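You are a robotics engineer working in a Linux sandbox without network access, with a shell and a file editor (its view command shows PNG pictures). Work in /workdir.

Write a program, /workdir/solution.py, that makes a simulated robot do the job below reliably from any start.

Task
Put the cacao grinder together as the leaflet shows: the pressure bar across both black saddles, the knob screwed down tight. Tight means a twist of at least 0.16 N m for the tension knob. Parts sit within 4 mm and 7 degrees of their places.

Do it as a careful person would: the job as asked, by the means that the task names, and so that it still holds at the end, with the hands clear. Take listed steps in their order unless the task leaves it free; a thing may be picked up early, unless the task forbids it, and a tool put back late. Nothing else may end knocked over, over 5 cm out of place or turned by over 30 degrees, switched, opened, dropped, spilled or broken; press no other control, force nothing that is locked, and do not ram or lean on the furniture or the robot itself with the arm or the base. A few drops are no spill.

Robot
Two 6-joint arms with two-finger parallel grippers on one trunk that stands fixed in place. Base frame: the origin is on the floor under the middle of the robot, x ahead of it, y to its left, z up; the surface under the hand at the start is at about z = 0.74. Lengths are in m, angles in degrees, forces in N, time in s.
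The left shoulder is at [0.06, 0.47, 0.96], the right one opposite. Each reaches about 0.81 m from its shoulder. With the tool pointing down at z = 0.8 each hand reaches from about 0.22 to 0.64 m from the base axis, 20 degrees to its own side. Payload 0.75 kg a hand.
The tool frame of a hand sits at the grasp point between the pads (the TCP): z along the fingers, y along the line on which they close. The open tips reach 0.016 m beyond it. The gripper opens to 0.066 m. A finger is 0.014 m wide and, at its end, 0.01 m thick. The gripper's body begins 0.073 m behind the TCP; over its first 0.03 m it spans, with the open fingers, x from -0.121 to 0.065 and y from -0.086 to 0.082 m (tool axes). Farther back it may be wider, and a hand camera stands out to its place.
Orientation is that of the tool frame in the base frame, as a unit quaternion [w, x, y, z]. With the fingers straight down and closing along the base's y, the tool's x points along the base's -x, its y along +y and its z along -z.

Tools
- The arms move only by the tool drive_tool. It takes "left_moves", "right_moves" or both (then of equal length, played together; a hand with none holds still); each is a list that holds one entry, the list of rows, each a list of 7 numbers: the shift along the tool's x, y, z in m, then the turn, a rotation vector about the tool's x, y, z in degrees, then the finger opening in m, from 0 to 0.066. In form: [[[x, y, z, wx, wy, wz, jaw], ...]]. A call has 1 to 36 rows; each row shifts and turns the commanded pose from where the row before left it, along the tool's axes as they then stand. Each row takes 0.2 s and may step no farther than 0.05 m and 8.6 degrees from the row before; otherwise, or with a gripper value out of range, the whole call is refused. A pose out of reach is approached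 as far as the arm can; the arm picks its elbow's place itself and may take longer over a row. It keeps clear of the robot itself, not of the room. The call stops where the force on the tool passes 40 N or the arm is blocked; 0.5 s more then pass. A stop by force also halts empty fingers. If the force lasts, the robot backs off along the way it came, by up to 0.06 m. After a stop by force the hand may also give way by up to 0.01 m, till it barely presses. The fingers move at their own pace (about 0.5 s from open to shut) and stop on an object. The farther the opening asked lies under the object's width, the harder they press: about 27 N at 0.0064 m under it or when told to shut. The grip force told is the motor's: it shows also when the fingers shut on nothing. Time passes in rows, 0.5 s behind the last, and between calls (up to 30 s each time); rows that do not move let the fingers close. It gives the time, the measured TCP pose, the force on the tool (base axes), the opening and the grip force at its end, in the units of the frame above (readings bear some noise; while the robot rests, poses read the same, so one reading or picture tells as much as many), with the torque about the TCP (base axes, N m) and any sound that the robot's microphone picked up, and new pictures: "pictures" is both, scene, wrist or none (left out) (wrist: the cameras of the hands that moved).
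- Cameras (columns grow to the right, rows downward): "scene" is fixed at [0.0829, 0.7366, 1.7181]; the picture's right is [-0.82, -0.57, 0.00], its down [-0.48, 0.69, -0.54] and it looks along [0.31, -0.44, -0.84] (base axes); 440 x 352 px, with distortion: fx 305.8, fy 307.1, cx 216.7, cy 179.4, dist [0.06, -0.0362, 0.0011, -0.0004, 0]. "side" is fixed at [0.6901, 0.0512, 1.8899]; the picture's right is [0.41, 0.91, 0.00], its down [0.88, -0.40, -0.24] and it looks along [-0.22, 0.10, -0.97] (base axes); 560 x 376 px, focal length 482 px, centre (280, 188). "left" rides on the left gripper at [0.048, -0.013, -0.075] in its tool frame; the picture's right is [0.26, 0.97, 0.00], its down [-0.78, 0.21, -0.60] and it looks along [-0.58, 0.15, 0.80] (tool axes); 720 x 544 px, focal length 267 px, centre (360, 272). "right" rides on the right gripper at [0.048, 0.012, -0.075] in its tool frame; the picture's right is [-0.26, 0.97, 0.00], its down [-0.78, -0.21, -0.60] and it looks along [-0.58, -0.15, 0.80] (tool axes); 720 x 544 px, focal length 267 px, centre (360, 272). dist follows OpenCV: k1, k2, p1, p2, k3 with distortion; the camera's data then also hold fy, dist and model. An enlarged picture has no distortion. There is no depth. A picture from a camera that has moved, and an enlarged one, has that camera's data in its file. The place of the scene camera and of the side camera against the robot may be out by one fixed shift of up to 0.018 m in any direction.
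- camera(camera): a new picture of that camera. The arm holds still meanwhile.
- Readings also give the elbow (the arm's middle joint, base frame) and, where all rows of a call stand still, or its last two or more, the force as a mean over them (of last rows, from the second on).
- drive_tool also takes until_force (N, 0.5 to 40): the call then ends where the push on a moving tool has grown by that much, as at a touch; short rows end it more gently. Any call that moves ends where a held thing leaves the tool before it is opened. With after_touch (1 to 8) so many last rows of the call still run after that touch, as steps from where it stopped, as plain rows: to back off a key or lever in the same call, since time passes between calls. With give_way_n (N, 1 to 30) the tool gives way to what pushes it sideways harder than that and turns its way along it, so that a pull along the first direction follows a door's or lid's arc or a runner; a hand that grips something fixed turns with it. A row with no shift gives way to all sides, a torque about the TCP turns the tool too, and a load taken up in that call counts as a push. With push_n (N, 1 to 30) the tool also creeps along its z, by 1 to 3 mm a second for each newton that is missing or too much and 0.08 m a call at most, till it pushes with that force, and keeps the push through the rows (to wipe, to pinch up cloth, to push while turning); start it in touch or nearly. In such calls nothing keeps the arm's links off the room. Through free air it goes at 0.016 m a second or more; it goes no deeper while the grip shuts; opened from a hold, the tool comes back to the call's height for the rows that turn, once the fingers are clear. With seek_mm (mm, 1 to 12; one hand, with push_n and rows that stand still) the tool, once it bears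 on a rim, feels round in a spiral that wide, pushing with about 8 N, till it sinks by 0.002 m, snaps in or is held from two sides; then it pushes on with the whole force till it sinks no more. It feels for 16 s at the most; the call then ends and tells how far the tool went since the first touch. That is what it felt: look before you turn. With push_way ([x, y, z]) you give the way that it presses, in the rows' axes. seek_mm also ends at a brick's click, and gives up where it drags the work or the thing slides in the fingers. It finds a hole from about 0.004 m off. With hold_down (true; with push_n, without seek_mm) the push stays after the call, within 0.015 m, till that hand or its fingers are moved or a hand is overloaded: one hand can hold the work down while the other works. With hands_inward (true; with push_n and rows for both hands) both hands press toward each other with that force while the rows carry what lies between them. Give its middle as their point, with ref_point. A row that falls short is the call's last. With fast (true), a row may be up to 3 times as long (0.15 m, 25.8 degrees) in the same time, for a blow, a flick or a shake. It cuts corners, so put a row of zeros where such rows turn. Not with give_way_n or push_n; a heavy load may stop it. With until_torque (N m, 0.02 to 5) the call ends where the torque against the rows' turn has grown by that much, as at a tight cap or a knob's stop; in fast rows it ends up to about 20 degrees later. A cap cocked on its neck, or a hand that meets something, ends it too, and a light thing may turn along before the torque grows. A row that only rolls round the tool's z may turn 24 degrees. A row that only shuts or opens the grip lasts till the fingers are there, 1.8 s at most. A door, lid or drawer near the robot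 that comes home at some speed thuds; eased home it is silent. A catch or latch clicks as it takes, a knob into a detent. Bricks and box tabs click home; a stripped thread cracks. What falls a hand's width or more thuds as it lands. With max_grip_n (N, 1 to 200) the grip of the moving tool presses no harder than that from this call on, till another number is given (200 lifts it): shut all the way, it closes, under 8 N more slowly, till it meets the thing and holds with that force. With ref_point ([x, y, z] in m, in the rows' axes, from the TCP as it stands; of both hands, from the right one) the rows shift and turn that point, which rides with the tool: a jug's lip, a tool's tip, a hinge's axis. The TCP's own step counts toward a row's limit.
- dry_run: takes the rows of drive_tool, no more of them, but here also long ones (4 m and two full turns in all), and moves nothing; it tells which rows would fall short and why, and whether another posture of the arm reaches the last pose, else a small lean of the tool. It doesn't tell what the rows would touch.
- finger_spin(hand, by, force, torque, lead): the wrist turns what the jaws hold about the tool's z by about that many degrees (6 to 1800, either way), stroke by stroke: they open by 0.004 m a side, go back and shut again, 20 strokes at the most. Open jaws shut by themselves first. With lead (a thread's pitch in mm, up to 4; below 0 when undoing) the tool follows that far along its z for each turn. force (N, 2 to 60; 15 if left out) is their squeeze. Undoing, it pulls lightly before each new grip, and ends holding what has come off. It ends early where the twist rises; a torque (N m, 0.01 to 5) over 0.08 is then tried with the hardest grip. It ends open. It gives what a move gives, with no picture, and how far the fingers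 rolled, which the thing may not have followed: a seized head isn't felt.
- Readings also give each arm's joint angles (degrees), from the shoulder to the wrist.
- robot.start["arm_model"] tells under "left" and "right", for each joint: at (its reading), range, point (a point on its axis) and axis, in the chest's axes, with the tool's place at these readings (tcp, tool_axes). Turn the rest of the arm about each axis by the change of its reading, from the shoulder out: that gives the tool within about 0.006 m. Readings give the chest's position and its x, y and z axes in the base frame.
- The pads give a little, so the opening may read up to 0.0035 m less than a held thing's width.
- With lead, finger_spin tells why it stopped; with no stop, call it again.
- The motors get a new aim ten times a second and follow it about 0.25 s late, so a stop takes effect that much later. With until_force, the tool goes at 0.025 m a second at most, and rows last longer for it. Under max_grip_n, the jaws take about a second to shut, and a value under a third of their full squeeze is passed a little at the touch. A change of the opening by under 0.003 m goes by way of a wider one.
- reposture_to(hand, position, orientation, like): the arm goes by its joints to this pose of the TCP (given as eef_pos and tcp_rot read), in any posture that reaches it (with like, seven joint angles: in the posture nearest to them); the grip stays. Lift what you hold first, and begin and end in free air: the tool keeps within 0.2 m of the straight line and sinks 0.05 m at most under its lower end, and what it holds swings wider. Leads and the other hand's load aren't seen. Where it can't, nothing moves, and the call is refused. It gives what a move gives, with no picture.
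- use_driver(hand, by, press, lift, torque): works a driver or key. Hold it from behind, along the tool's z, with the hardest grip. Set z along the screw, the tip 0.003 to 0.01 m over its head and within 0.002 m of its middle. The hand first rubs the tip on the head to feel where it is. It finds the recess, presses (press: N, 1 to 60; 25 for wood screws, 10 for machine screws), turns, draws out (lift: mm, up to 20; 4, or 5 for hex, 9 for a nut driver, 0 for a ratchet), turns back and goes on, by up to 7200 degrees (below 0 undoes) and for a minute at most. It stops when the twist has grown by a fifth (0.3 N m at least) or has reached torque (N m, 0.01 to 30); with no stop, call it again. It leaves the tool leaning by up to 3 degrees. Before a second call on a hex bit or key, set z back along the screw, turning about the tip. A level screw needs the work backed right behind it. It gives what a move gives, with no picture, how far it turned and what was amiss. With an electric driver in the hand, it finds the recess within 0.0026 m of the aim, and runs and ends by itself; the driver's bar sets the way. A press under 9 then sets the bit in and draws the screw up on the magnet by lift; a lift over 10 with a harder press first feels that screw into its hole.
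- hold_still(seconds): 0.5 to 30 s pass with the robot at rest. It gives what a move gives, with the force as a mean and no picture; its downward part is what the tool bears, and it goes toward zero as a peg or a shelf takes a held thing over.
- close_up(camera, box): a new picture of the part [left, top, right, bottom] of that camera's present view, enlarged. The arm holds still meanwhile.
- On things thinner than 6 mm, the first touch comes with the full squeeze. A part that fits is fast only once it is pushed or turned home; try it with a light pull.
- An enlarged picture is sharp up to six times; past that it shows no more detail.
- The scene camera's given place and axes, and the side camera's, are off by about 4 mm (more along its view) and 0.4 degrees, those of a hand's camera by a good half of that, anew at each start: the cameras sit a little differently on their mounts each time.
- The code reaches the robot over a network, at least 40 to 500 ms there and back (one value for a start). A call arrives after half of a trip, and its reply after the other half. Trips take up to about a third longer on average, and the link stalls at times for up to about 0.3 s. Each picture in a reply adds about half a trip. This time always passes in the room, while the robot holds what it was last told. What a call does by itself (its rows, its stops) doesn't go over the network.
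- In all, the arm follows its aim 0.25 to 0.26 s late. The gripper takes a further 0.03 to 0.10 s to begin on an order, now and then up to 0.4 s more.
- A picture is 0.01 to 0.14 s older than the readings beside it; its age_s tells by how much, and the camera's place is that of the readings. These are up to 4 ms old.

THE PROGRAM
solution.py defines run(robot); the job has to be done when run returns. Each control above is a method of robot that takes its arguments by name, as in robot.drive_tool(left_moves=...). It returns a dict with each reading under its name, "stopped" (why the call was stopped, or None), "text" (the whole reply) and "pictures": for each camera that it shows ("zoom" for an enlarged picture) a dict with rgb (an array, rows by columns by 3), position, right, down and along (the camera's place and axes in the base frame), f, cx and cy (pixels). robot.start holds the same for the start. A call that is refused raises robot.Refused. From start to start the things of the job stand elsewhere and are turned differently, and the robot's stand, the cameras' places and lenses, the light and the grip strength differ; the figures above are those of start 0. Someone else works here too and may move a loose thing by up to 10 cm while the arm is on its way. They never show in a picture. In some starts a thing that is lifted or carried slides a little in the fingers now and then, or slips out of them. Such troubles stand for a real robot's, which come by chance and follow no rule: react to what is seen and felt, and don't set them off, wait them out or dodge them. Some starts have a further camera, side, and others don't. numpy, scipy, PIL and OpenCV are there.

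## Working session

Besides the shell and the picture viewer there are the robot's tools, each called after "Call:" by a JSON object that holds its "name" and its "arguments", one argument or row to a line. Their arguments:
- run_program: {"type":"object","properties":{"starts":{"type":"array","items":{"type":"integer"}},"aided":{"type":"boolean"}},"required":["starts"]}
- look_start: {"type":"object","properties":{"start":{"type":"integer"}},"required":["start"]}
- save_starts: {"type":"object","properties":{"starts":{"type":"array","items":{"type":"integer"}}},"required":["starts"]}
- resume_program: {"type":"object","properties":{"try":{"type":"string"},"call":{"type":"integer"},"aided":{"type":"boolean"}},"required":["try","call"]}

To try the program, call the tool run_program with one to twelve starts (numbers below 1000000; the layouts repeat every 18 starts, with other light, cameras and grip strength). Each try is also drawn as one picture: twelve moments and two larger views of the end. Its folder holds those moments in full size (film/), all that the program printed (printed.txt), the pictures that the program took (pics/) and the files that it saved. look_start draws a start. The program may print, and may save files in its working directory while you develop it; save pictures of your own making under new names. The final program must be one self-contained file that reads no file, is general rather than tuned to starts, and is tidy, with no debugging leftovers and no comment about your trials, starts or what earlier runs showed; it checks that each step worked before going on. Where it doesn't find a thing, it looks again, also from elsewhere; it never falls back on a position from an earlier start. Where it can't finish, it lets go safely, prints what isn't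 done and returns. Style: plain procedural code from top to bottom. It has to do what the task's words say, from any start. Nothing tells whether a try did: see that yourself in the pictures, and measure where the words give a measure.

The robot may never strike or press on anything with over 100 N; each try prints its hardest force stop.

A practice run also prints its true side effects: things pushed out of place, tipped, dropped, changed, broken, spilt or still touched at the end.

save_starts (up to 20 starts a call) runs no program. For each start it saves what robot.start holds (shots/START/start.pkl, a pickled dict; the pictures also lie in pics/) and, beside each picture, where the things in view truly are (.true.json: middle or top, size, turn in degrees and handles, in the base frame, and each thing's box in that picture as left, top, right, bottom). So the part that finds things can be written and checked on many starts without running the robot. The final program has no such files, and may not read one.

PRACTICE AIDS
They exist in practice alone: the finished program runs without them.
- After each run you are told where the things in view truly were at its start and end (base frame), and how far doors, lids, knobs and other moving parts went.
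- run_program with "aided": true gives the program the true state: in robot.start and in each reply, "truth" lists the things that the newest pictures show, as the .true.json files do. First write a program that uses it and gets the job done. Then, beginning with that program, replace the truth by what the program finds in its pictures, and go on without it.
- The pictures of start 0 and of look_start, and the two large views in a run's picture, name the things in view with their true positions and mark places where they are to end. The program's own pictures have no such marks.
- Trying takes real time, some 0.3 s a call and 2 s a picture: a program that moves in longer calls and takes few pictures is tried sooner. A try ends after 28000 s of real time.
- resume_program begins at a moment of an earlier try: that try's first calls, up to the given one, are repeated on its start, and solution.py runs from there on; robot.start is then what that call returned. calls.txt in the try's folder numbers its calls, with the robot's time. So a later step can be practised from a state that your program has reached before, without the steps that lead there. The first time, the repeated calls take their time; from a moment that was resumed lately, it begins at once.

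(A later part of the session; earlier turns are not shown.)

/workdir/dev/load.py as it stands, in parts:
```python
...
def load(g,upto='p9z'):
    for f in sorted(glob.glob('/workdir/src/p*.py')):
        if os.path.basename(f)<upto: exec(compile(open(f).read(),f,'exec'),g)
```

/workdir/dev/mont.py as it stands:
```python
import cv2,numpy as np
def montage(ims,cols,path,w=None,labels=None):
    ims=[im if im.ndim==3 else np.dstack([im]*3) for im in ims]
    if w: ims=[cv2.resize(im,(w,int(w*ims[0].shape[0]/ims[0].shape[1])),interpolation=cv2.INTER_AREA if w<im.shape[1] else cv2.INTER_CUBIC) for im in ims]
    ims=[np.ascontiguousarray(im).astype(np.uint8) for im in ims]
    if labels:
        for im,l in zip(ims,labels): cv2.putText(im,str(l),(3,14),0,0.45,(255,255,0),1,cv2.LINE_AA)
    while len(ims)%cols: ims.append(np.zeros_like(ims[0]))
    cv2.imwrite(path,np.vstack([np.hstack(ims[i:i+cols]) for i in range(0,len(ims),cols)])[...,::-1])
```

View /workdir/runs/059_start211/film.png

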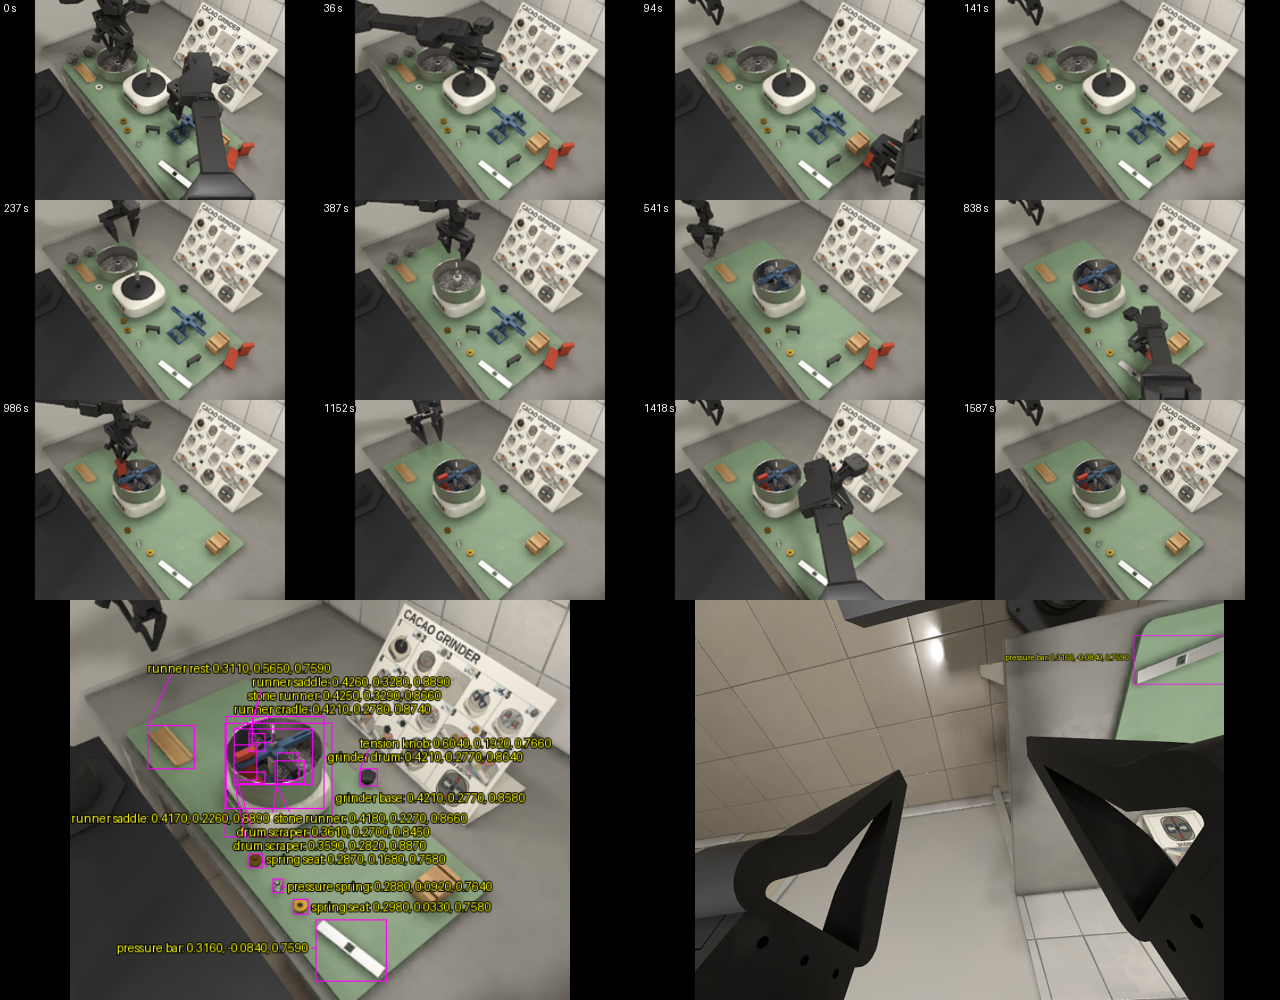

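```bash
cd /workdir/runs/059_start211; awk '$2>840 && $2<1150' calls.txt | grep -v "drive_tool$" | awk '{printf "%s:%s:%s ", $1,$2,$4}' | cut -c1-3500; echo; python - <<'E'
import glob,json,os
from PIL import Image, ImageDraw
fs=sorted(glob.glob('pics/*.json'))
print(json.load(open(fs[50])).keys())
out=[]
for f in fs:
    d=json.load(open(f)); p=d.get('position')
    out.append((os.path.basename(f)[:-5],[round(x,2) for x in p]))
print(len(out))
print(' '.join(f"{n}{p}".replace(' ','') for n,p in out[120:215]))
E
```

```text
617:840.6:hold_still 624:848.5:close_up 625:849.6:hold_still 626:849.7:close_up 627:850.8:hold_still 629:855.9:reposture_to 631:861.1:reposture_to 632:861.2:close_up 633:862.3:hold_still 648:888.1:reposture_to 649:888.2:close_up 650:889.3:hold_still 651:889.4:close_up 652:890.5:hold_still 667:922.5:reposture_to 669:925.7:reposture_to 670:925.8:close_up 671:926.9:hold_still 672:927.0:close_up 673:928.1:hold_still 688:959.0:reposture_to 692:963.4:close_up 693:964.5:hold_still 695:969.3:reposture_to 696:969.4:close_up 697:970.5:hold_still 710:988.3:reposture_to 711:988.3:close_up 712:989.4:hold_still 713:989.5:close_up 714:990.6:hold_still 728:1021.1:reposture_to 730:1023.3:reposture_to 731:1023.4:close_up 732:1024.5:hold_still 733:1024.9:close_up 734:1026.0:hold_still 735:1026.2:close_up 736:1027.3:hold_still 748:1055.4:reposture_to 750:1057.6:reposture_to 751:1057.6:close_up 752:1058.7:hold_still 753:1059.3:close_up 754:1060.4:hold_still 755:1060.5:close_up 756:1061.5:hold_still 770:1092.4:reposture_to 772:1094.6:reposture_to 773:1094.7:close_up 774:1095.8:hold_still 775:1095.8:close_up 776:1096.9:hold_still 791:1128.3:reposture_to 793:1132.2:reposture_to 794:1132.3:close_up 795:1133.4:hold_still 

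dict_keys(['position', 'right', 'down', 'along', 'f', 'cx', 'cy', 'age_s'])
336
117_zoom[0.27,-0.02,1.12] 1180_zoom[0.27,0.27,1.14] 1182_zoom[0.27,0.27,1.14] 1185_zoom[0.25,0.0,1.12] 1187_zoom[0.25,0.0,1.12] 1189_zoom[0.25,0.0,1.12] 1192_zoom[0.32,0.06,1.1] 1194_zoom[0.32,0.06,1.1] 1196_zoom[0.32,0.06,1.1] 1199_zoom[0.41,0.09,1.1] 119_zoom[0.27,-0.02,1.12] 1202_zoom[0.41,0.09,1.1] 1204_zoom[0.41,0.09,1.1] 1207_zoom[0.47,0.29,1.12] 1209_zoom[0.47,0.29,1.12] 1211_zoom[0.47,0.29,1.12] 1214_zoom[0.57,0.14,1.13] 1216_zoom[0.57,0.14,1.13] 1218_zoom[0.57,0.14,1.13] 1222_zoom[0.65,0.45,1.13] 1224_zoom[0.65,0.45,1.13] 1226_zoom[0.65,0.45,1.13] 1229_zoom[0.48,0.61,1.11] 122_zoom[0.33,-0.03,1.1] 1231_zoom[0.47,0.61,1.11] 1233_zoom[0.48,0.61,1.11] 1236_zoom[0.27,0.65,1.13] 1238_zoom[0.27,0.65,1.13] 1240_zoom[0.27,0.65,1.13] 1244_zoom[0.26,-0.29,1.12] 1246_zoom[0.26,-0.29,1.12] 1248_zoom[0.26,-0.29,1.12] 124_zoom[0.33,-0.03,1.1] 1251_zoom[0.25,-0.02,1.12] 1253_zoom[0.25,-0.02,1.12] 1255_zoom[0.25,-0.02,1.12] 1258_zoom[0.31,-0.03,1.1] 1260_zoom[0.31,-0.03,1.1] 1262_zoom[0.31,-0.03,1.1] 1265_zoom[0.43,-0.09,1.1] 1267_zoom[0.43,-0.09,1.1] 1269_zoom[0.43,-0.09,1.1] 1272_zoom[0.47,-0.31,1.11] 1274_zoom[0.47,-0.31,1.11] 1276_zoom[0.47,-0.31,1.11] 1279_zoom[0.6,-0.19,1.14] 127_zoom[0.33,-0.03,1.1] 1281_zoom[0.6,-0.19,1.14] 1283_zoom[0.6,-0.19,1.14] 1287_zoom[0.42,-0.17,1.1] 1289_zoom[0.42,-0.17,1.1] 1291_zoom[0.42,-0.17,1.1] 130_zoom[0.45,-0.09,1.1] 132_zoom[0.45,-0.09,1.1] 134_zoom[0.45,-0.09,1.1] 138_zoom[0.49,-0.31,1.11] 140_zoom[0.49,-0.31,1.11] 142_zoom[0.49,-0.31,1.11] 146_zoom[0.62,-0.19,1.14] 148_zoom[0.62,-0.19,1.14] 150_zoom[0.62,-0.19,1.14] 154_zoom[0.44,-0.17,1.1] 156_zoom[0.44,-0.17,1.1] 158_zoom[0.44,-0.17,1.1] 165_zoom[0.28,0.41,0.93] 167_zoom[0.28,0.41,0.93] 171_zoom[0.29,0.51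,0.92] 173_zoom[0.29,0.51,0.92] 178_zoom[0.27,0.69,0.94] 180_zoom[0.27,0.69,0.94] 185_zoom[0.27,0.6,0.92] 187_zoom[0.27,0.6,0.92] 192_zoom[0.44,0.3,0.96] 206_zoom[0.41,0.27,1.13] 208_zoom[0.41,0.27,1.13] 213_zoom[0.42,0.42,1.09] 215_zoom[0.42,0.42,1.09] 220_zoom[0.32,0.25,0.91] 233_zoom[0.27,0.05,0.87] 241_zoom[0.27,0.05,0.92] 246_zoom[0.45,0.57,0.91] 257_zoom[0.42,0.36,1.08] 259_zoom[0.42,0.36,1.08] 284_zoom[0.42,0.36,1.09] 290_zoom[0.36,0.42,0.9] 302_zoom[0.38,0.26,1.07] 304_zoom[0.38,0.26,1.07] 322_zoom[0.38,0.26,1.08] 326_zoom[0.46,0.11,0.93] 337_zoom[0.35,0.27,1.05] 339_zoom[0.35,0.27,1.05] 355_zoom[0.35,0.27,1.05] 360_zoom[0.36,0.63,0.92] 376_zoom[0.34,0.63,1.06] 378_zoom[0.34,0.63,1.06]
```

```bash
cd /workdir/runs/059_start211; python - <<'E'
import glob,json,os
from PIL import Image, ImageDraw
fs=sorted(glob.glob('pics/*.png'),key=lambda f:int(os.path.basename(f).split('_')[0]))
sel=[f for f in fs if 630<=int(os.path.basename(f).split('_')[0])<=790]
print(len(sel),[os.path.basename(f)[:3] for f in sel])
W=330;H=260
sel=sel[:30]
im=Image.new('RGB',(W*6,H*5))
for i,f in enumerate(sel):
    a=Image.open(f).convert('RGB'); a.thumbnail((W,H)); im.paste(a,((i%6)*W,(i//6)*H)); ImageDraw.Draw(im).text(((i%6)*W+3,(i//6)*H+3),os.path.basename(f)[:4],fill='yellow')
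im.save('/tmp/m.png')
E
```

```text
23 ['633', '635', '637', '639', '643', '645', '649', '662', '664', '672', '674', '680', '698', '700', '719', '721', '742', '746', '762', '764', '782', '784', '786']
```

View /tmp/m.png

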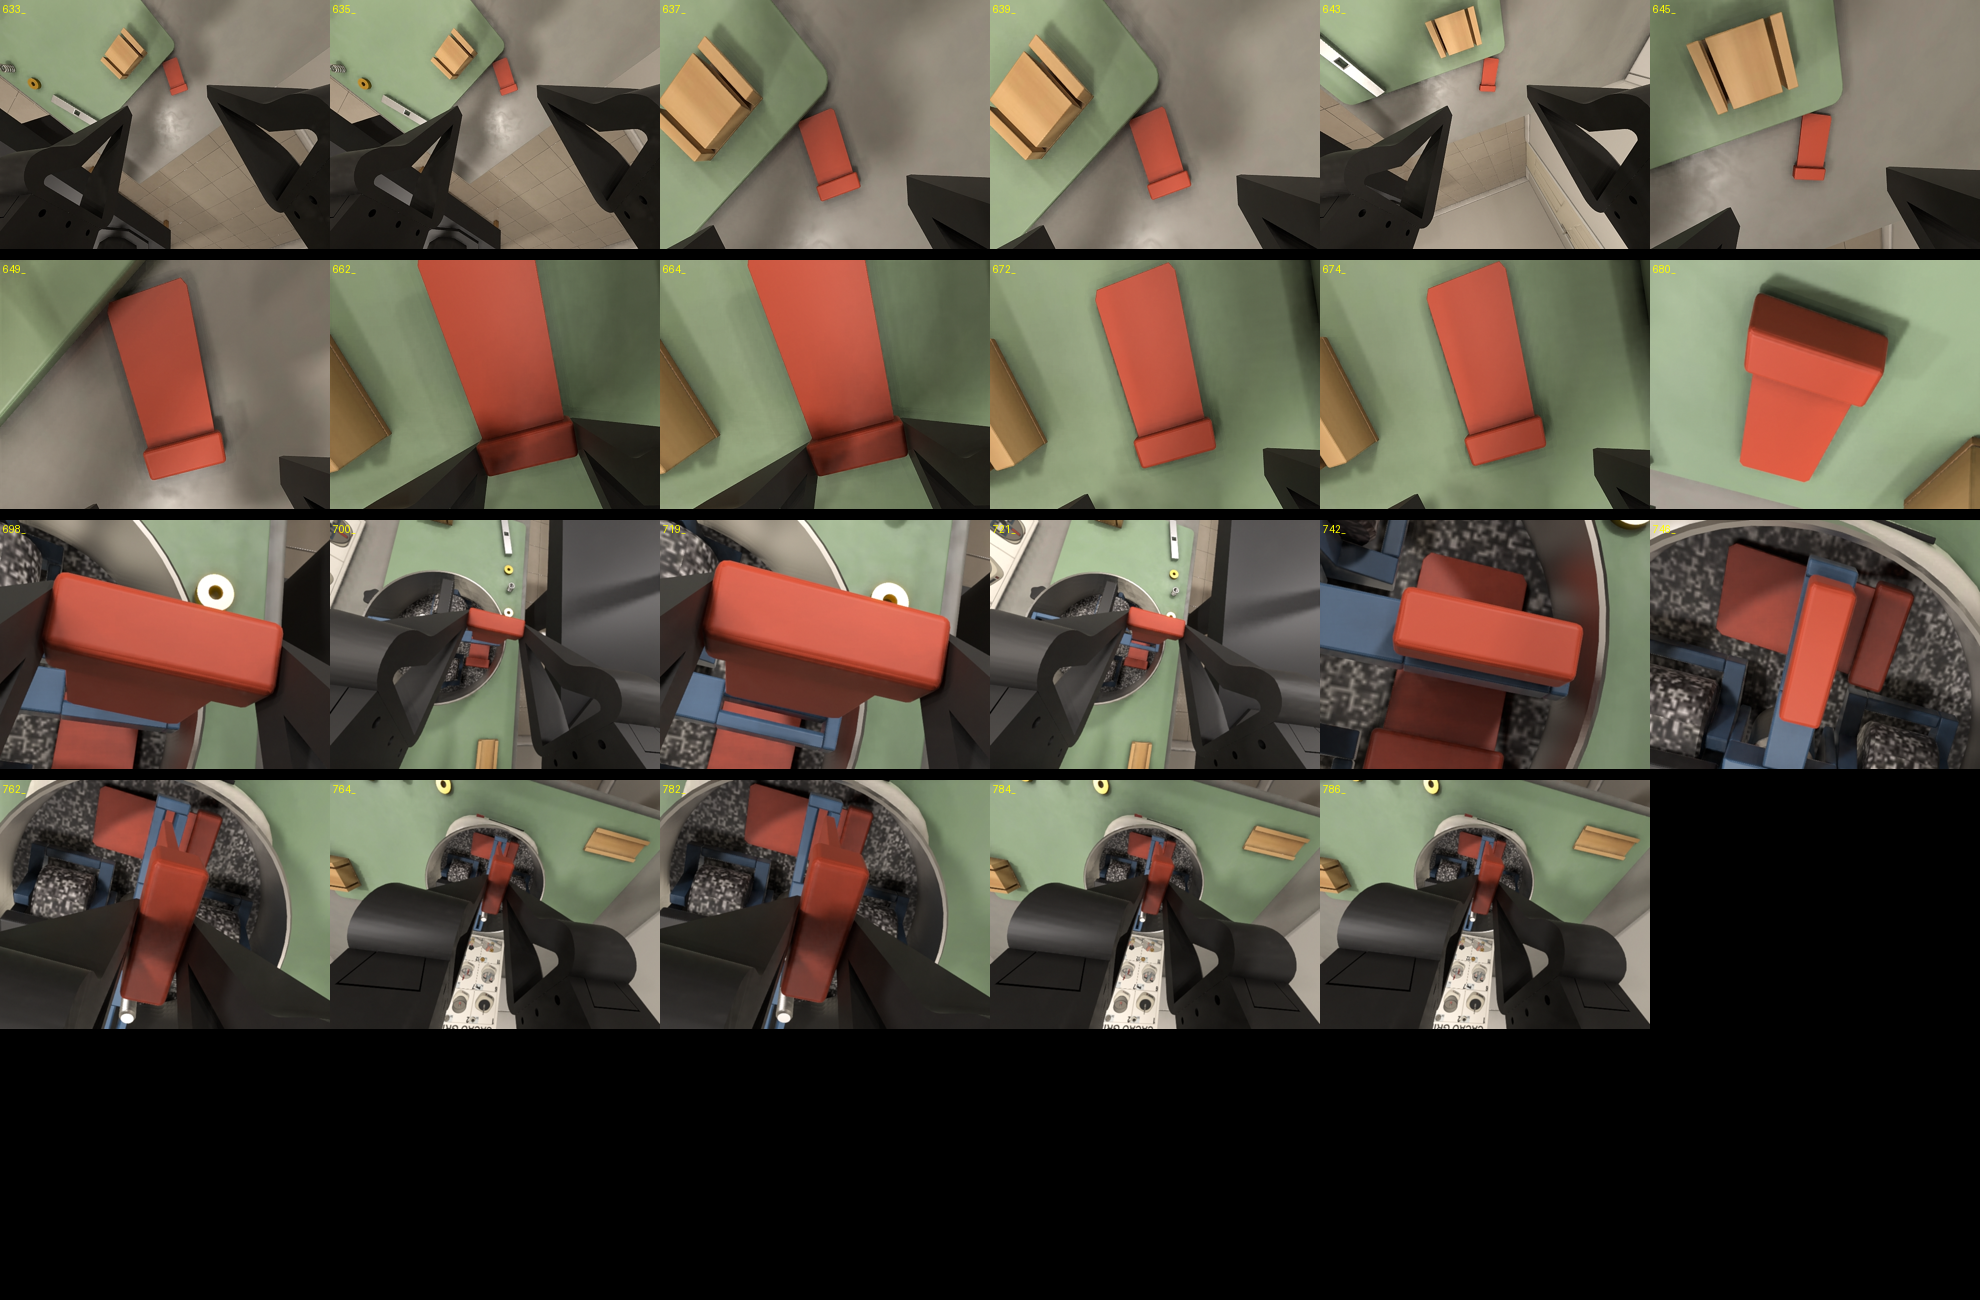

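```bash
cd /workdir/runs/059_start211; python - <<'E'
import glob,json,os
from PIL import Image, ImageDraw
fs=sorted(glob.glob('pics/*.png'),key=lambda f:int(os.path.basename(f).split('_')[0]))
sel=[f for f in fs if 540<=int(os.path.basename(f).split('_')[0])<=632]
print(len(sel),[os.path.basename(f)[:3] for f in sel])
W=400;H=310
sel=sel[-20:]
im=Image.new('RGB',(W*5,H*4))
for i,f in enumerate(sel):
    a=Image.open(f).convert('RGB'); a.thumbnail((W,H)); im.paste(a,((i%5)*W,(i//5)*H)); ImageDraw.Draw(im).text(((i%5)*W+3,(i//5)*H+3),os.path.basename(f)[:4],fill='yellow')
im.save('/tmp/m.png')
E
awk '$1>520 && $1<625' calls.txt | awk '{printf "%s:%s:%s ", $1,$2,substr($4,1,5)}'; cd /workdir; grep -n "def check_hold" -A48 src/*.py | cut -d- -f3- ; grep -n "def check_carrier" -A25 src/*.py | cut -d- -f3-
```

```text
16 ['545', '553', '555', '562', '579', '581', '598', '602', '604', '608', '610', '614', '616', '620', '622', '629']
521:713.7:drive 522:715.2:drive 523:716.2:drive 524:717.2:drive 525:718.2:drive 526:719.1:drive 527:720.1:drive 528:721.9:drive 529:722.9:drive 530:725.6:drive 531:733.9:drive 532:734.9:drive 533:735.7:repos 534:735.7:close 535:736.8:hold_ 536:737.2:close 537:738.3:hold_ 538:742.2:drive 539:743.4:drive 540:744.4:drive 541:745.6:drive 542:746.5:drive 543:747.5:drive 544:748.5:drive 545:749.5:drive 546:750.4:drive 547:751.4:drive 548:752.3:drive 549:753.5:drive 550:755.7:drive 551:756.7:drive 552:756.8:close 553:757.9:hold_ 554:761.1:drive 555:761.9:repos 556:761.9:close 557:763.0:hold_ 558:763.1:close 559:764.2:hold_ 560:769.0:drive 561:769.8:repos 562:769.8:close 563:770.9:hold_ 564:771.0:close 565:772.1:hold_ 566:775.3:drive 567:776.1:repos 568:776.1:close 569:777.2:hold_ 570:777.3:close 571:778.4:hold_ 572:780.7:drive 573:781.4:repos 574:781.5:close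 575:782.6:hold_ 576:782.7:close 577:783.8:hold_ 578:789.0:drive 579:789.8:repos 580:794.9:drive 581:795.6:repos 582:795.7:close 583:796.8:hold_ 584:799.3:drive 585:800.0:repos 586:800.1:close 587:801.2:hold_ 588:801.2:close 589:802.4:hold_ 590:802.5:close 591:803.6:hold_ 592:803.6:close 593:804.7:hold_ 594:807.0:drive 595:807.8:repos 596:808.0:close 597:809.1:hold_ 598:809.2:close 599:810.2:hold_ 600:815.6:drive 601:816.4:repos 602:816.5:close 603:817.6:hold_ 604:819.2:drive 605:820.3:drive 606:821.3:drive 607:823.1:drive 608:824.0:drive 609:825.8:drive 610:827.4:drive 611:830.2:drive 612:837.5:drive 613:838.3:repos 614:838.3:close 615:839.4:hold_ 616:839.5:close 617:840.6:hold_ 618:841.6:drive 619:842.6:drive 620:844.3:drive 621:845.5:drive 622:847.5:drive 623:848.5:drive 624:848.5:close src/p8_act.py:156:def check_hold(arm, views, things):
    """Corrects how the part sits between the pads, where it may have slid or swung. Tells whether it is seen there."""
    thing, tool, found = arm["held"], views[0]["tool"], []
    needed, unlikely = (0.4, 0.08) if thing["name"] == "runner" else (enough(thing), 0.18)
    prior = spread((2, 0.5, 2.5), (1.5, 1.5 if thing["name"] == "knob" else 5, 1.5), tool[:3, :3])
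    guesses = [(np.eye(4), 2.5, 0), (np.eye(4), 6, 0.03), (shift(z=-4 * MM), 4, 0.03), (shift(z=4 * MM), 4, 0.03)]
    guesses += [(nudge(np.radians([0, 0, 0, 0, swung, 0]), PAD), 4, unlikely) for swung in (12, -12, 24, -24, 36, -36)]
    for motion, reach, handicap in guesses:
        thing["pose"] = tool @ motion @ arm["hold"]
        pose, share = refit(thing, views, things, prior, reach * MM)
        found.append((share - handicap, share, pose))
        if share - handicap > needed + unlikely:
            break
    _, share, pose = max(found, key=lambda option: option[0])
    if share > needed:
        arm["hold"] = inv(tool) @ pose
    thing["pose"] = tool @ arm["hold"]
    return share > needed


def riders_of(carrier, things):
    """The carrier and the parts that are seated on it."""
    kinds = {"base": STEPS, "cradle": ("runner", "saddle", "scraper")}.get(carrier["name"], ())
    return [carrier] + [thing for thing in named(things, *kinds) if thing.get("seated")]


def check_carrier(carrier, views, things):
    """Corrects the pose of the base or the cradle, with all that sits on it. Tells whether it is seen."""
    firm = [carrier] + named(riders_of(carrier, things)[1:], "drum")
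    scene, blockers, starts = placed(firm), placed(all_but(things, *firm)), [np.eye(4)]
    prior = spread((2, 2, 0.6), (0.15, 0.15, 1)) if carrier["name"] == "base" else spread((2, 2, 0.6), (0.5, 0.5, 3))
    for yaw in (0,) if carrier["name"] == "base" else (0, 4, -4):
        turned = carrier["pose"] @ turn(z=yaw) @ inv(carrier["pose"])
        slides = slide_search(views[0], [(shape, turned @ T) for shape, T in scene], 8 * MM, blockers)
        starts += [slide @ turned for _, slide in slides]
    motion, share, _ = max((fit(views, scene, prior, 3 * MM, blockers, start) for start in starts), key=lambda found: found[1])
    if share > 0.4:
        for thing in riders_of(carrier, things):
            thing["pose"] = motion @ thing["pose"]
    return share > 0.4


def look_at(arms, things, point, radius, earlier):
    """A wide and an enlarged view of the surroundings of the point, from another side than the earlier views."""
    turns = np.array([frame(rot(z=heading) @ rot(y=-tilt) @ DOWN @ rot(z=spin)) for heading in range(-90, 91, 30)
                      for tilt in (0, 15, 30, 45) for spin in range(0, 360, 60)])
    sights, room, options = turns[:, :3, :3] @ unit(np.array([-0.22, 0, 1])), make_room(things), []
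    around = point + 0.5 * radius * np.array([X, -X, Y, -Y, 0 * X])
    for arm, distance in itertools.product(arms, (0.17, 0.24, 0.31)):
src/p8_act.py:182:def check_carrier(carrier, views, things):
    """Corrects the pose of the base or the cradle, with all that sits on it. Tells whether it is seen."""
    firm = [carrier] + named(riders_of(carrier, things)[1:], "drum")
    scene, blockers, starts = placed(firm), placed(all_but(things, *firm)), [np.eye(4)]
    prior = spread((2, 2, 0.6), (0.15, 0.15, 1)) if carrier["name"] == "base" else spread((2, 2, 0.6), (0.5, 0.5, 3))
    for yaw in (0,) if carrier["name"] == "base" else (0, 4, -4):
        turned = carrier["pose"] @ turn(z=yaw) @ inv(carrier["pose"])
        slides = slide_search(views[0], [(shape, turned @ T) for shape, T in scene], 8 * MM, blockers)
        starts += [slide @ turned for _, slide in slides]
    motion, share, _ = max((fit(views, scene, prior, 3 * MM, blockers, start) for start in starts), key=lambda found: found[1])
    if share > 0.4:
        for thing in riders_of(carrier, things):
            thing["pose"] = motion @ thing["pose"]
    return share > 0.4


def look_at(arms, things, point, radius, earlier):
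    """A wide and an enlarged view of the surroundings of the point, from another side than the earlier views."""
    turns = np.array([frame(rot(z=heading) @ rot(y=-tilt) @ DOWN @ rot(z=spin)) for heading in range(-90, 91, 30)
                      for tilt in (0, 15, 30, 45) for spin in range(0, 360, 60)])
    sights, room, options = turns[:, :3, :3] @ unit(np.array([-0.22, 0, 1])), make_room(things), []
    around = point + 0.5 * radius * np.array([X, -X, Y, -Y, 0 * X])
    for arm, distance in itertools.product(arms, (0.17, 0.24, 0.31)):
        tools = turns.copy()
        tools[:, :3, 3] = point - distance * sights - turns[:, :3, :3] @ arm["eye"][:3, 3]
        q = rough_joints(arm, tools)
```

View /tmp/m.png

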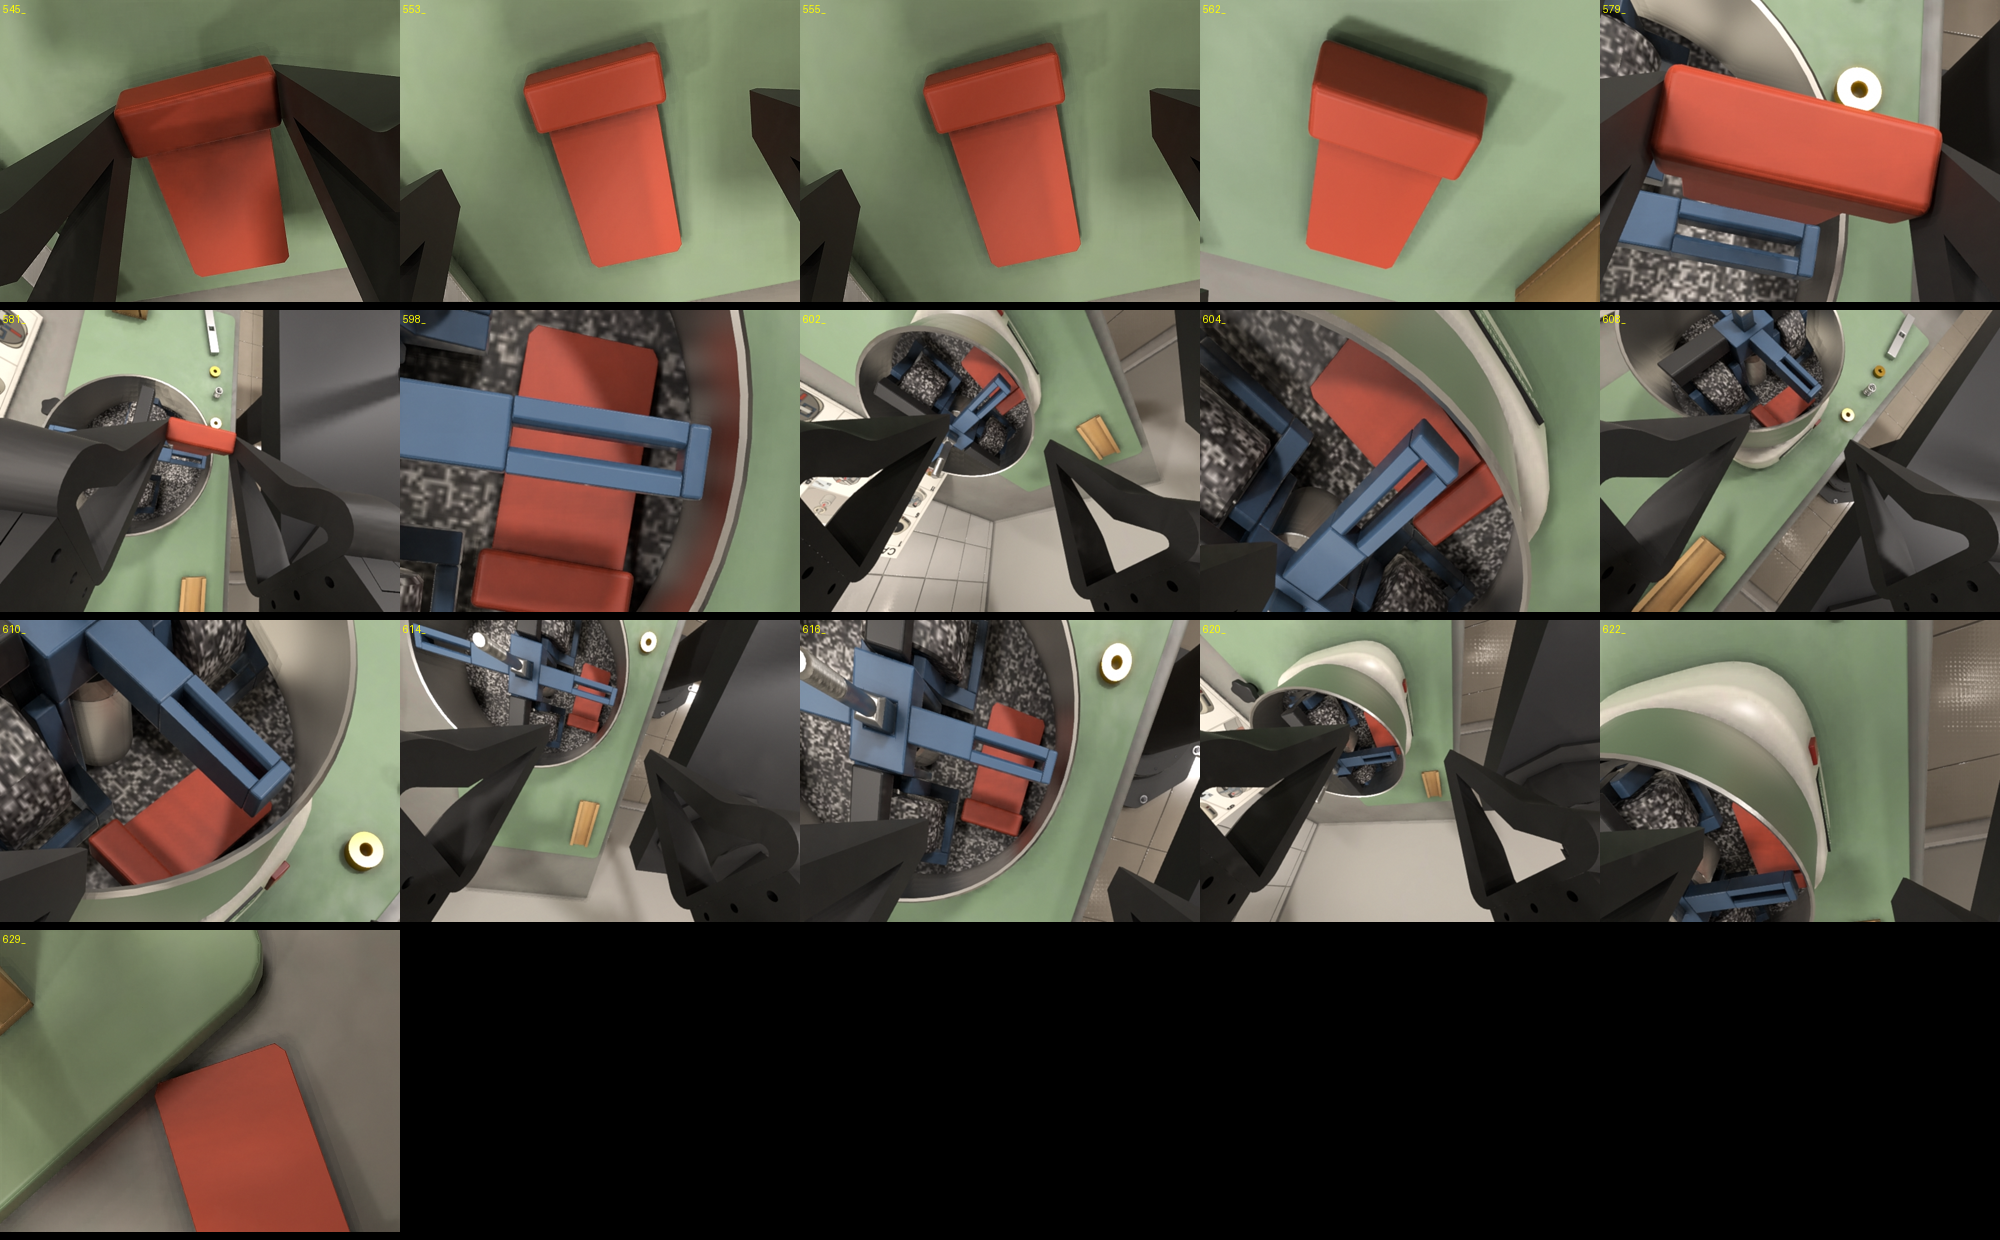

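```bash
cd /workdir; cat dev/common.py | head -40; ls runs/058_start120/cases | grep -i hold | tr '\n' ' '; grep -n "check_hold" -B1 -A10 dev/harness.py | head -60; grep -n "hold " runs/058_start120/log.txt | sed -n 1,14p | cut -c1-140; grep -n "^def refit" -A10 src/*.py | cut -d- -f3-; grep -n "^def fit" -A50 src/*.py | cut -d- -f3- | head -70; grep -n '"scraper"' src/p[0-3]*.py | cut -c1-220
```

```text
import sys,glob,pickle,json,time,os
os.environ.setdefault('OPENBLAS_NUM_THREADS','1')
sys.path.insert(0,'/workdir/dev')
from mont import montage
def _load(g,upto='q'):
    for f in sorted(glob.glob('/workdir/src/p*.py')):
        if os.path.basename(f)<upto: exec(compile(open(f).read(),f,'exec'),g)
_load(globals())
np.set_printoptions(precision=3,suppress=True,linewidth=200)
def draw(view,scene,blockers=(),im=None,col=(255,0,255),most=1500,r=1):
    im=view['rgb'].copy() if im is None else im
    P,t,o,ol=seen_edges(view,scene,list(blockers)+view.get('blockers',[]),most)
    for u,k in zip(project(view,P),ol): cv2.circle(im,(int(u[0]*16),int(u[1]*16)),int(r*12),col if k else (0,255,255),-1,cv2.LINE_AA,4)
    return im
def survey(s):
    f=sorted(glob.glob(f'/workdir/runs/*_start{s}/survey.pkl'))[0]
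    V,E,T=pickle.load(open(f,'rb'))
    arms={h:{'hand':h,'side':1 if h=='left' else -1,'errors':USUAL_ERRORS.copy(),'eye':E[h],'load':0.0} for h in E}
    views=[]
    for i,(h,q,o,p) in enumerate(V):
        sv=lambda p:solve(arms[h]['side'],make_view(p)['pose']@inv(E[h]))
        arms[h]['q']=q+sv(p)-sv(V[i-i%3][3]); arms[h]['opening']=o; views.append(hand_view(arms[h],p))
    for a in arms.values():
        own=[v for v in views[::3] if v['arm'] is a]; find_fingers(a,own)
        for v in views: place_view(v)
        balance_colours(a,own)
    return arms,views
sys.path.insert(0,'/workdir')
def truth(s):
    T={}
    for f in glob.glob(f'/workdir/shots/{s%18}/pics/*.true.json'):
        for t in json.load(open(f))['things']: T[(t['name'],tuple(t['centre']))]=t
    return sorted(T.values(),key=lambda t:t['name'])
def big_truth(s):
    T={t['name'].split()[-1]:t for t in truth(s)}
    return [{'name':n,'shape':SHAPES[n],'pose':frame(rot(z=T[n]['yaw']),(*T[n]['centre'][:2],0.754))} for n in('base','drum','cradle')]

def calibrated(s):
    arms,views=survey(s); E,P=pickle.load(open(f'/workdir/dev/cal/{s}.pkl','rb')); things=big_truth(s)+[make_thing('board',None)]
    for h in arms: arms[h]['errors']=E[h]
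1008_hold_scraper.pkl 1028_hold_scraper.pkl 1048_hold_scraper.pkl 1067_hold_scraper.pkl 1091_hold_scraper.pkl 1127_hold_scraper.pkl 1145_hold_scraper.pkl 1165_hold_scraper.pkl 1186_hold_scraper.pkl 1243_hold_scraper.pkl 1266_hold_scraper.pkl 1290_hold_scraper.pkl 1309_hold_scraper.pkl 1329_hold_scraper.pkl 1368_hold_scraper.pkl 1393_hold_scraper.pkl 1415_hold_scraper.pkl 1439_hold_scraper.pkl 1458_hold_scraper.pkl 1498_hold_scraper.pkl 1519_hold_scraper.pkl 1542_hold_scraper.pkl 1562_hold_scraper.pkl 1588_hold_scraper.pkl 1623_hold_scraper.pkl 1643_hold_scraper.pkl 204_hold_drum.pkl 248_hold_ring.pkl 285_hold_cradle.pkl 325_hold_runner.pkl 355_hold_runner.pkl 397_hold_saddle.pkl 430_hold_saddle.pkl 462_hold_scraper.pkl 487_hold_scraper.pkl 574_hold_scraper.pkl 607_hold_scraper.pkl 628_hold_scraper.pkl 649_hold_scraper.pkl 669_hold_scraper.pkl 688_hold_scraper.pkl 740_hold_scraper.pkl 759_hold_scraper.pkl 781_hold_scraper.pkl 802_hold_scraper.pkl 831_hold_scraper.pkl 872_hold_scraper.pkl 892_hold_scraper.pkl 918_hold_scraper.pkl 936_hold_scraper.pkl 957_hold_scraper.pkl 50-    overlay('lying_'+thing['name'],views,[([(thing['shape'],T if r is None else r)],(255,0,255))],placed(all_but(things,thing))); return r
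51:@wrap('check_hold')
52-def _(real,arm,views,things):
53-    h=arm['hold']; dump_case('hold_'+arm['held']['name'],views,things,hold=h,index=[t is arm['held'] for t in things].index(True))
54-    r=real(arm,views,things); log('  hold change (tool axes)',d6(arm['hold']@inv(h),PAD),r)
55-    overlay('hold_'+arm['held']['name'],views,[(placed([arm['held']]),(255,0,255))]); return r
56-@wrap('check_carrier')
57-def _(real,carrier,views,things):
58-    T=carrier['pose']; dump_case('carrier',views,things); r=real(carrier,views,things); log('  carrier',carrier['name'],d6(carrier['pose']@inv(T),T[:3,3]+0.15*UP*(carrier['name']=='base')),r)
59-    overlay('carrier',views,[(placed([carrier]+[t for t in things if t.get('seated') and t is not carrier]),(0,255,255))],placed(all_but(things))); return r
60-@wrap('settle')
61-def _(real,arm,T,point,*a,**k):
55:[204 304]   hold change (tool axes) [0.5 0.1 0.1] [ 0.1 -0.1  0.1] True
96:[248 364]   hold change (tool axes) [ 0.8 -0.1 -0.3] [-0.3  0.1 -0.1] True
132:[285 415]   hold change (tool axes) [-1.6  0.1 -0.8] [0.3 0.3 0. ] True
171:[325 470]   hold change (tool axes) [ 1.   0.1 -0.2] [ 0.2 -1.3  0.2] True
205:[355 517]   hold change (tool axes) [-0.5 -0.  -1.1] [-0.1 -1.1 -0.6] True
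239:[397 575]   hold change (tool axes) [-0.1 -0.1  0.1] [-0.4 -0.3  0. ] True
272:[430 623]   hold change (tool axes) [ 0.7  0.2 -0.5] [-0.4 -1.7  0.6] True
307:[462 683]   hold change (tool axes) [-0.2 -0.1  4. ] [ 0.4 14.8 -0.3] True
327:[487 715]   hold change (tool axes) [-0.1  0.1  0.2] [0.3 0.2 0.3] True
380:[574 844]   hold change (tool axes) [ 0.  -0.1  0.3] [ 0.4  0.8 -0.6] True
407:[607 895]   hold change (tool axes) [-0.   0.3 -0.9] [ 1.  -0.1 -0.2] True
428:[628 935]   hold change (tool axes) [ 0.1  0.2 -0.6] [-0.4  0.6  0.4] True
449:[649 975]   hold change (tool axes) [ 0.  -0.2 -0. ] [0.1 0.3 0. ] True
470:[669 1013]   hold change (tool axes) [-0.   0.3 -0.7] [-0.9  0.1  0.6] True
src/p8_act.py:137:def refit(thing, views, things, prior, reach):
    """The best pose near the thing's supposed one, and the share of its edges found there."""
    motion, share = best_fit(views, placed([thing]), prior, reach, placed(all_but(things, thing)))
    return motion @ thing["pose"], share


def check_lying(thing, views, things):
    """Corrects the pose of a loose thing. Gives the pose in which this camera sees it, or None."""
    board = named(things, "board")[0]
    share, seen = fit_lying(thing["shape"], thing["pose"], views, board, placed(all_but(things, thing)), 5 * MM)
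    if share < enough(thing):
src/p3_fit.py:132:def fit(views, scene, prior, reach, blockers=(), start=None, pivot=None, most=400):
    """Moves the scene as one body until its edges lie on the pictures' edges.

    reach is how far off (m) an edge may be at first. Gives the motion, the share of edges found and the
    information matrix of the result about the pivot."""
    motion = np.eye(4) if start is None else start
    pivot = carry(scene[0][1], scene[0][0]["middle"]) if pivot is None else pivot
    pixel = min(norm(pivot - view["pose"][:3, 3]) / view["f"] for view in views)
    reach, share, info = max(reach / pixel, 4.0), 0.0, prior
    while True:
        found = []
        for view in views:
            moved = [(shape, motion @ T) for shape, T in scene]
            points, tangents, _, _ = seen_edges(view, moved, list(blockers) + view.get("blockers", []), most)
            if len(points) >= 8:
                pixels, normals = image_normals(view, points, tangents)
                offsets, strengths = find_edges(view, pixels, normals, reach)
                targets = (pixels * normals).sum(1)[:, None] + offsets
                found.append((view, carry(inv(motion), points), normals, targets, strengths))
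        if not found:
            return motion, 0.0, prior
        for width in np.maximum(reach * np.array([0.5, 0.4, 0.3, 0.22, 0.16]), 0.9):
            centre = carry(motion, pivot)
            info = prior.copy()
            pull = -prior @ np.r_[centre - pivot, np.radians(rotvec(motion))]
            support = []
            for view, points, normals, targets, strengths in found:
                points = carry(motion, points)
                miss = targets - (project(view, points) * normals).sum(1)[:, None]
                weights = strengths * np.exp(-0.5 * (miss / width) ** 2)
                weights *= 0.12 / width ** 2 / (weights.sum(1, keepdims=True) + 0.3)
                slopes = edge_slopes(view, points, normals, centre)
                info += slopes.T @ (slopes * weights.sum(1, keepdims=True))
                pull += slopes.T @ (weights * miss).sum(1)
                support.append((strengths * np.exp(-0.5 * (miss / max(1.3, 0.25 * MM / pixel)) ** 2)).max(1))
            motion = nudge(np.linalg.solve(info, pull), centre) @ motion
            share = np.concatenate(support).mean()
        if reach <= 4:
            return motion, share, info
        reach = max(reach * 0.42, 4.0)


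def edge_maps(view, scale):
    """For eight directions, how clearly the shrunken picture has an edge across that direction."""
    if ("maps", scale) not in view["blurred"]:
        small = cv2.resize(blurred(view, 0.8), None, fx=1 / scale, fy=1 / scale, interpolation=cv2.INTER_AREA)
        gx, gy = cv2.Sobel(small, -1, 1, 0) / 4, cv2.Sobel(small, -1, 0, 1) / 4
        xx, xy, yy = (cv2.GaussianBlur(product.mean(2), (0, 0), 0.8) for product in (gx * gx, gx * gy, gy * gy))
        total, angles = xx + yy, np.arange(8) * np.pi / 4
        maps = [((xx - yy) * np.cos(a) + 2 * xy * np.sin(a)) / (total + 0.08 ** 2) for a in angles]
        maps = np.maximum(np.array(maps, np.float32), 0) ** 2

src/p6_find.py:241:def fit_lying(shape, T, views, board, blockers, reach):
    """The share of edges found and the pose in which a loose thing is seen; it lies flat unless it clearly doesn't."""
    motion, share = best_fit(views, [(shape, T)], lying_prior(), reach, blockers)
    results = [(share, share, motion @ T)]
    for flat in (laid_flat(shape, motion @ T, board), laid_flat(shape, T, board)):
        if flat is not None:
            motion, share = best_fit(views, [(shape, flat)], spread((8, 8, 1), (0.5, 0.5, 15)), reach, blockers)
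            results.append((share + 0.07, share, motion @ flat))
    return max(results, key=lambda result: result[0])[1:]


def put_at(thing, T, board):
    """Sets the thing's pose, exactly on its surface unless one side of it clearly lies higher than the other."""
    flat = laid_flat(thing["shape"], T, board)
    leans = flat is None or np.ptp(thing["shape"]["corners"] @ (flat - T)[2, :3]) > 8 * MM
    thing["pose"] = T if leans else flat


src/p2_parts.py:52:    "scraper": model(block((-21, 21), (-6.8, 6.8), (62.1, 78), 1.2), block((-18.2, 18.2), (-2, 2), (0, 62.1), 0.5)),
```

```bash
cd /workdir; grep -h "hold scraper" runs/05*/log.txt | cut -c1-110 | awk 'NR<=110'; grep -n "^def " src/p3*.py src/p4*.py | cut -c1-140
```

```text
src/p3_fit.py:6:def make_view(picture):
src/p3_fit.py:13:def project(view, points):
src/p3_fit.py:18:def pixel_rays(view, pixels):
src/p3_fit.py:23:def in_picture(view, pixels, margin=3):
src/p3_fit.py:28:def blurred(view, sigma):
src/p3_fit.py:35:def sample(image, pixels):
src/p3_fit.py:40:def in_the_way(scene, eye, points):
src/p3_fit.py:51:def seen_edges(view, scene, blockers, most):
src/p3_fit.py:81:def image_normals(view, points, tangents):
src/p3_fit.py:87:def find_edges(view, pixels, normals, reach):
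src/p3_fit.py:110:def nudge(step, pivot):
src/p3_fit.py:116:def spread(shifts, turns, axes=np.eye(3)):
src/p3_fit.py:124:def edge_slopes(view, points, normals, pivot):
src/p3_fit.py:132:def fit(views, scene, prior, reach, blockers=(), start=None, pivot=None, most=400):
src/p3_fit.py:174:def edge_maps(view, scale):
src/p3_fit.py:187:def slide_search(view, scene, reach, blockers=(), count=1):
src/p3_fit.py:212:def best_fit(views, scene, prior, reach, blockers):
src/p4_arm.py:23:def chain(side, q):
src/p4_arm.py:31:def joint_axes(side, frames):
src/p4_arm.py:35:def jacobian(side, q, point):
src/p4_arm.py:42:def gravity_torque(arm, q):
src/p4_arm.py:51:def foot(arm):
src/p4_arm.py:55:def tool_pose(arm, q=None, torque=None):
src/p4_arm.py:62:def camera_mount(arm):
src/p4_arm.py:66:def solve(side, poses):
src/p4_arm.py:83:def within_limits(q):
src/p4_arm.py:88:def rough_joints(arm, poses):
src/p4_arm.py:93:def joints_for(arm, T):
src/p4_arm.py:99:def read_pose(arm, reply):
src/p4_arm.py:104:def take_readings(arm, reply):
src/p4_arm.py:115:def make_arm(robot, hand):
src/p4_arm.py:125:def send(arm, aims, pace=1.0, rest=0, **options):
src/p4_arm.py:149:def order(arm, aim):
src/p4_arm.py:161:def sync(arm, q):
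src/p4_arm.py:167:def lead(arm, q, way):
src/p4_arm.py:175:def overloaded(arm, q):
src/p4_arm.py:180:def learn(arm, before):
src/p4_arm.py:187:def follow(arm, path, pace=1.0, rest=0, free=True, **options):
src/p4_arm.py:200:def offset(arm, T, point):
src/p4_arm.py:206:def correct(arm, miss, point, tolerance):
src/p4_arm.py:225:def push(arm):
src/p4_arm.py:230:def settle(arm, T, point, within, height, tries=6, yaw=0.7):
```

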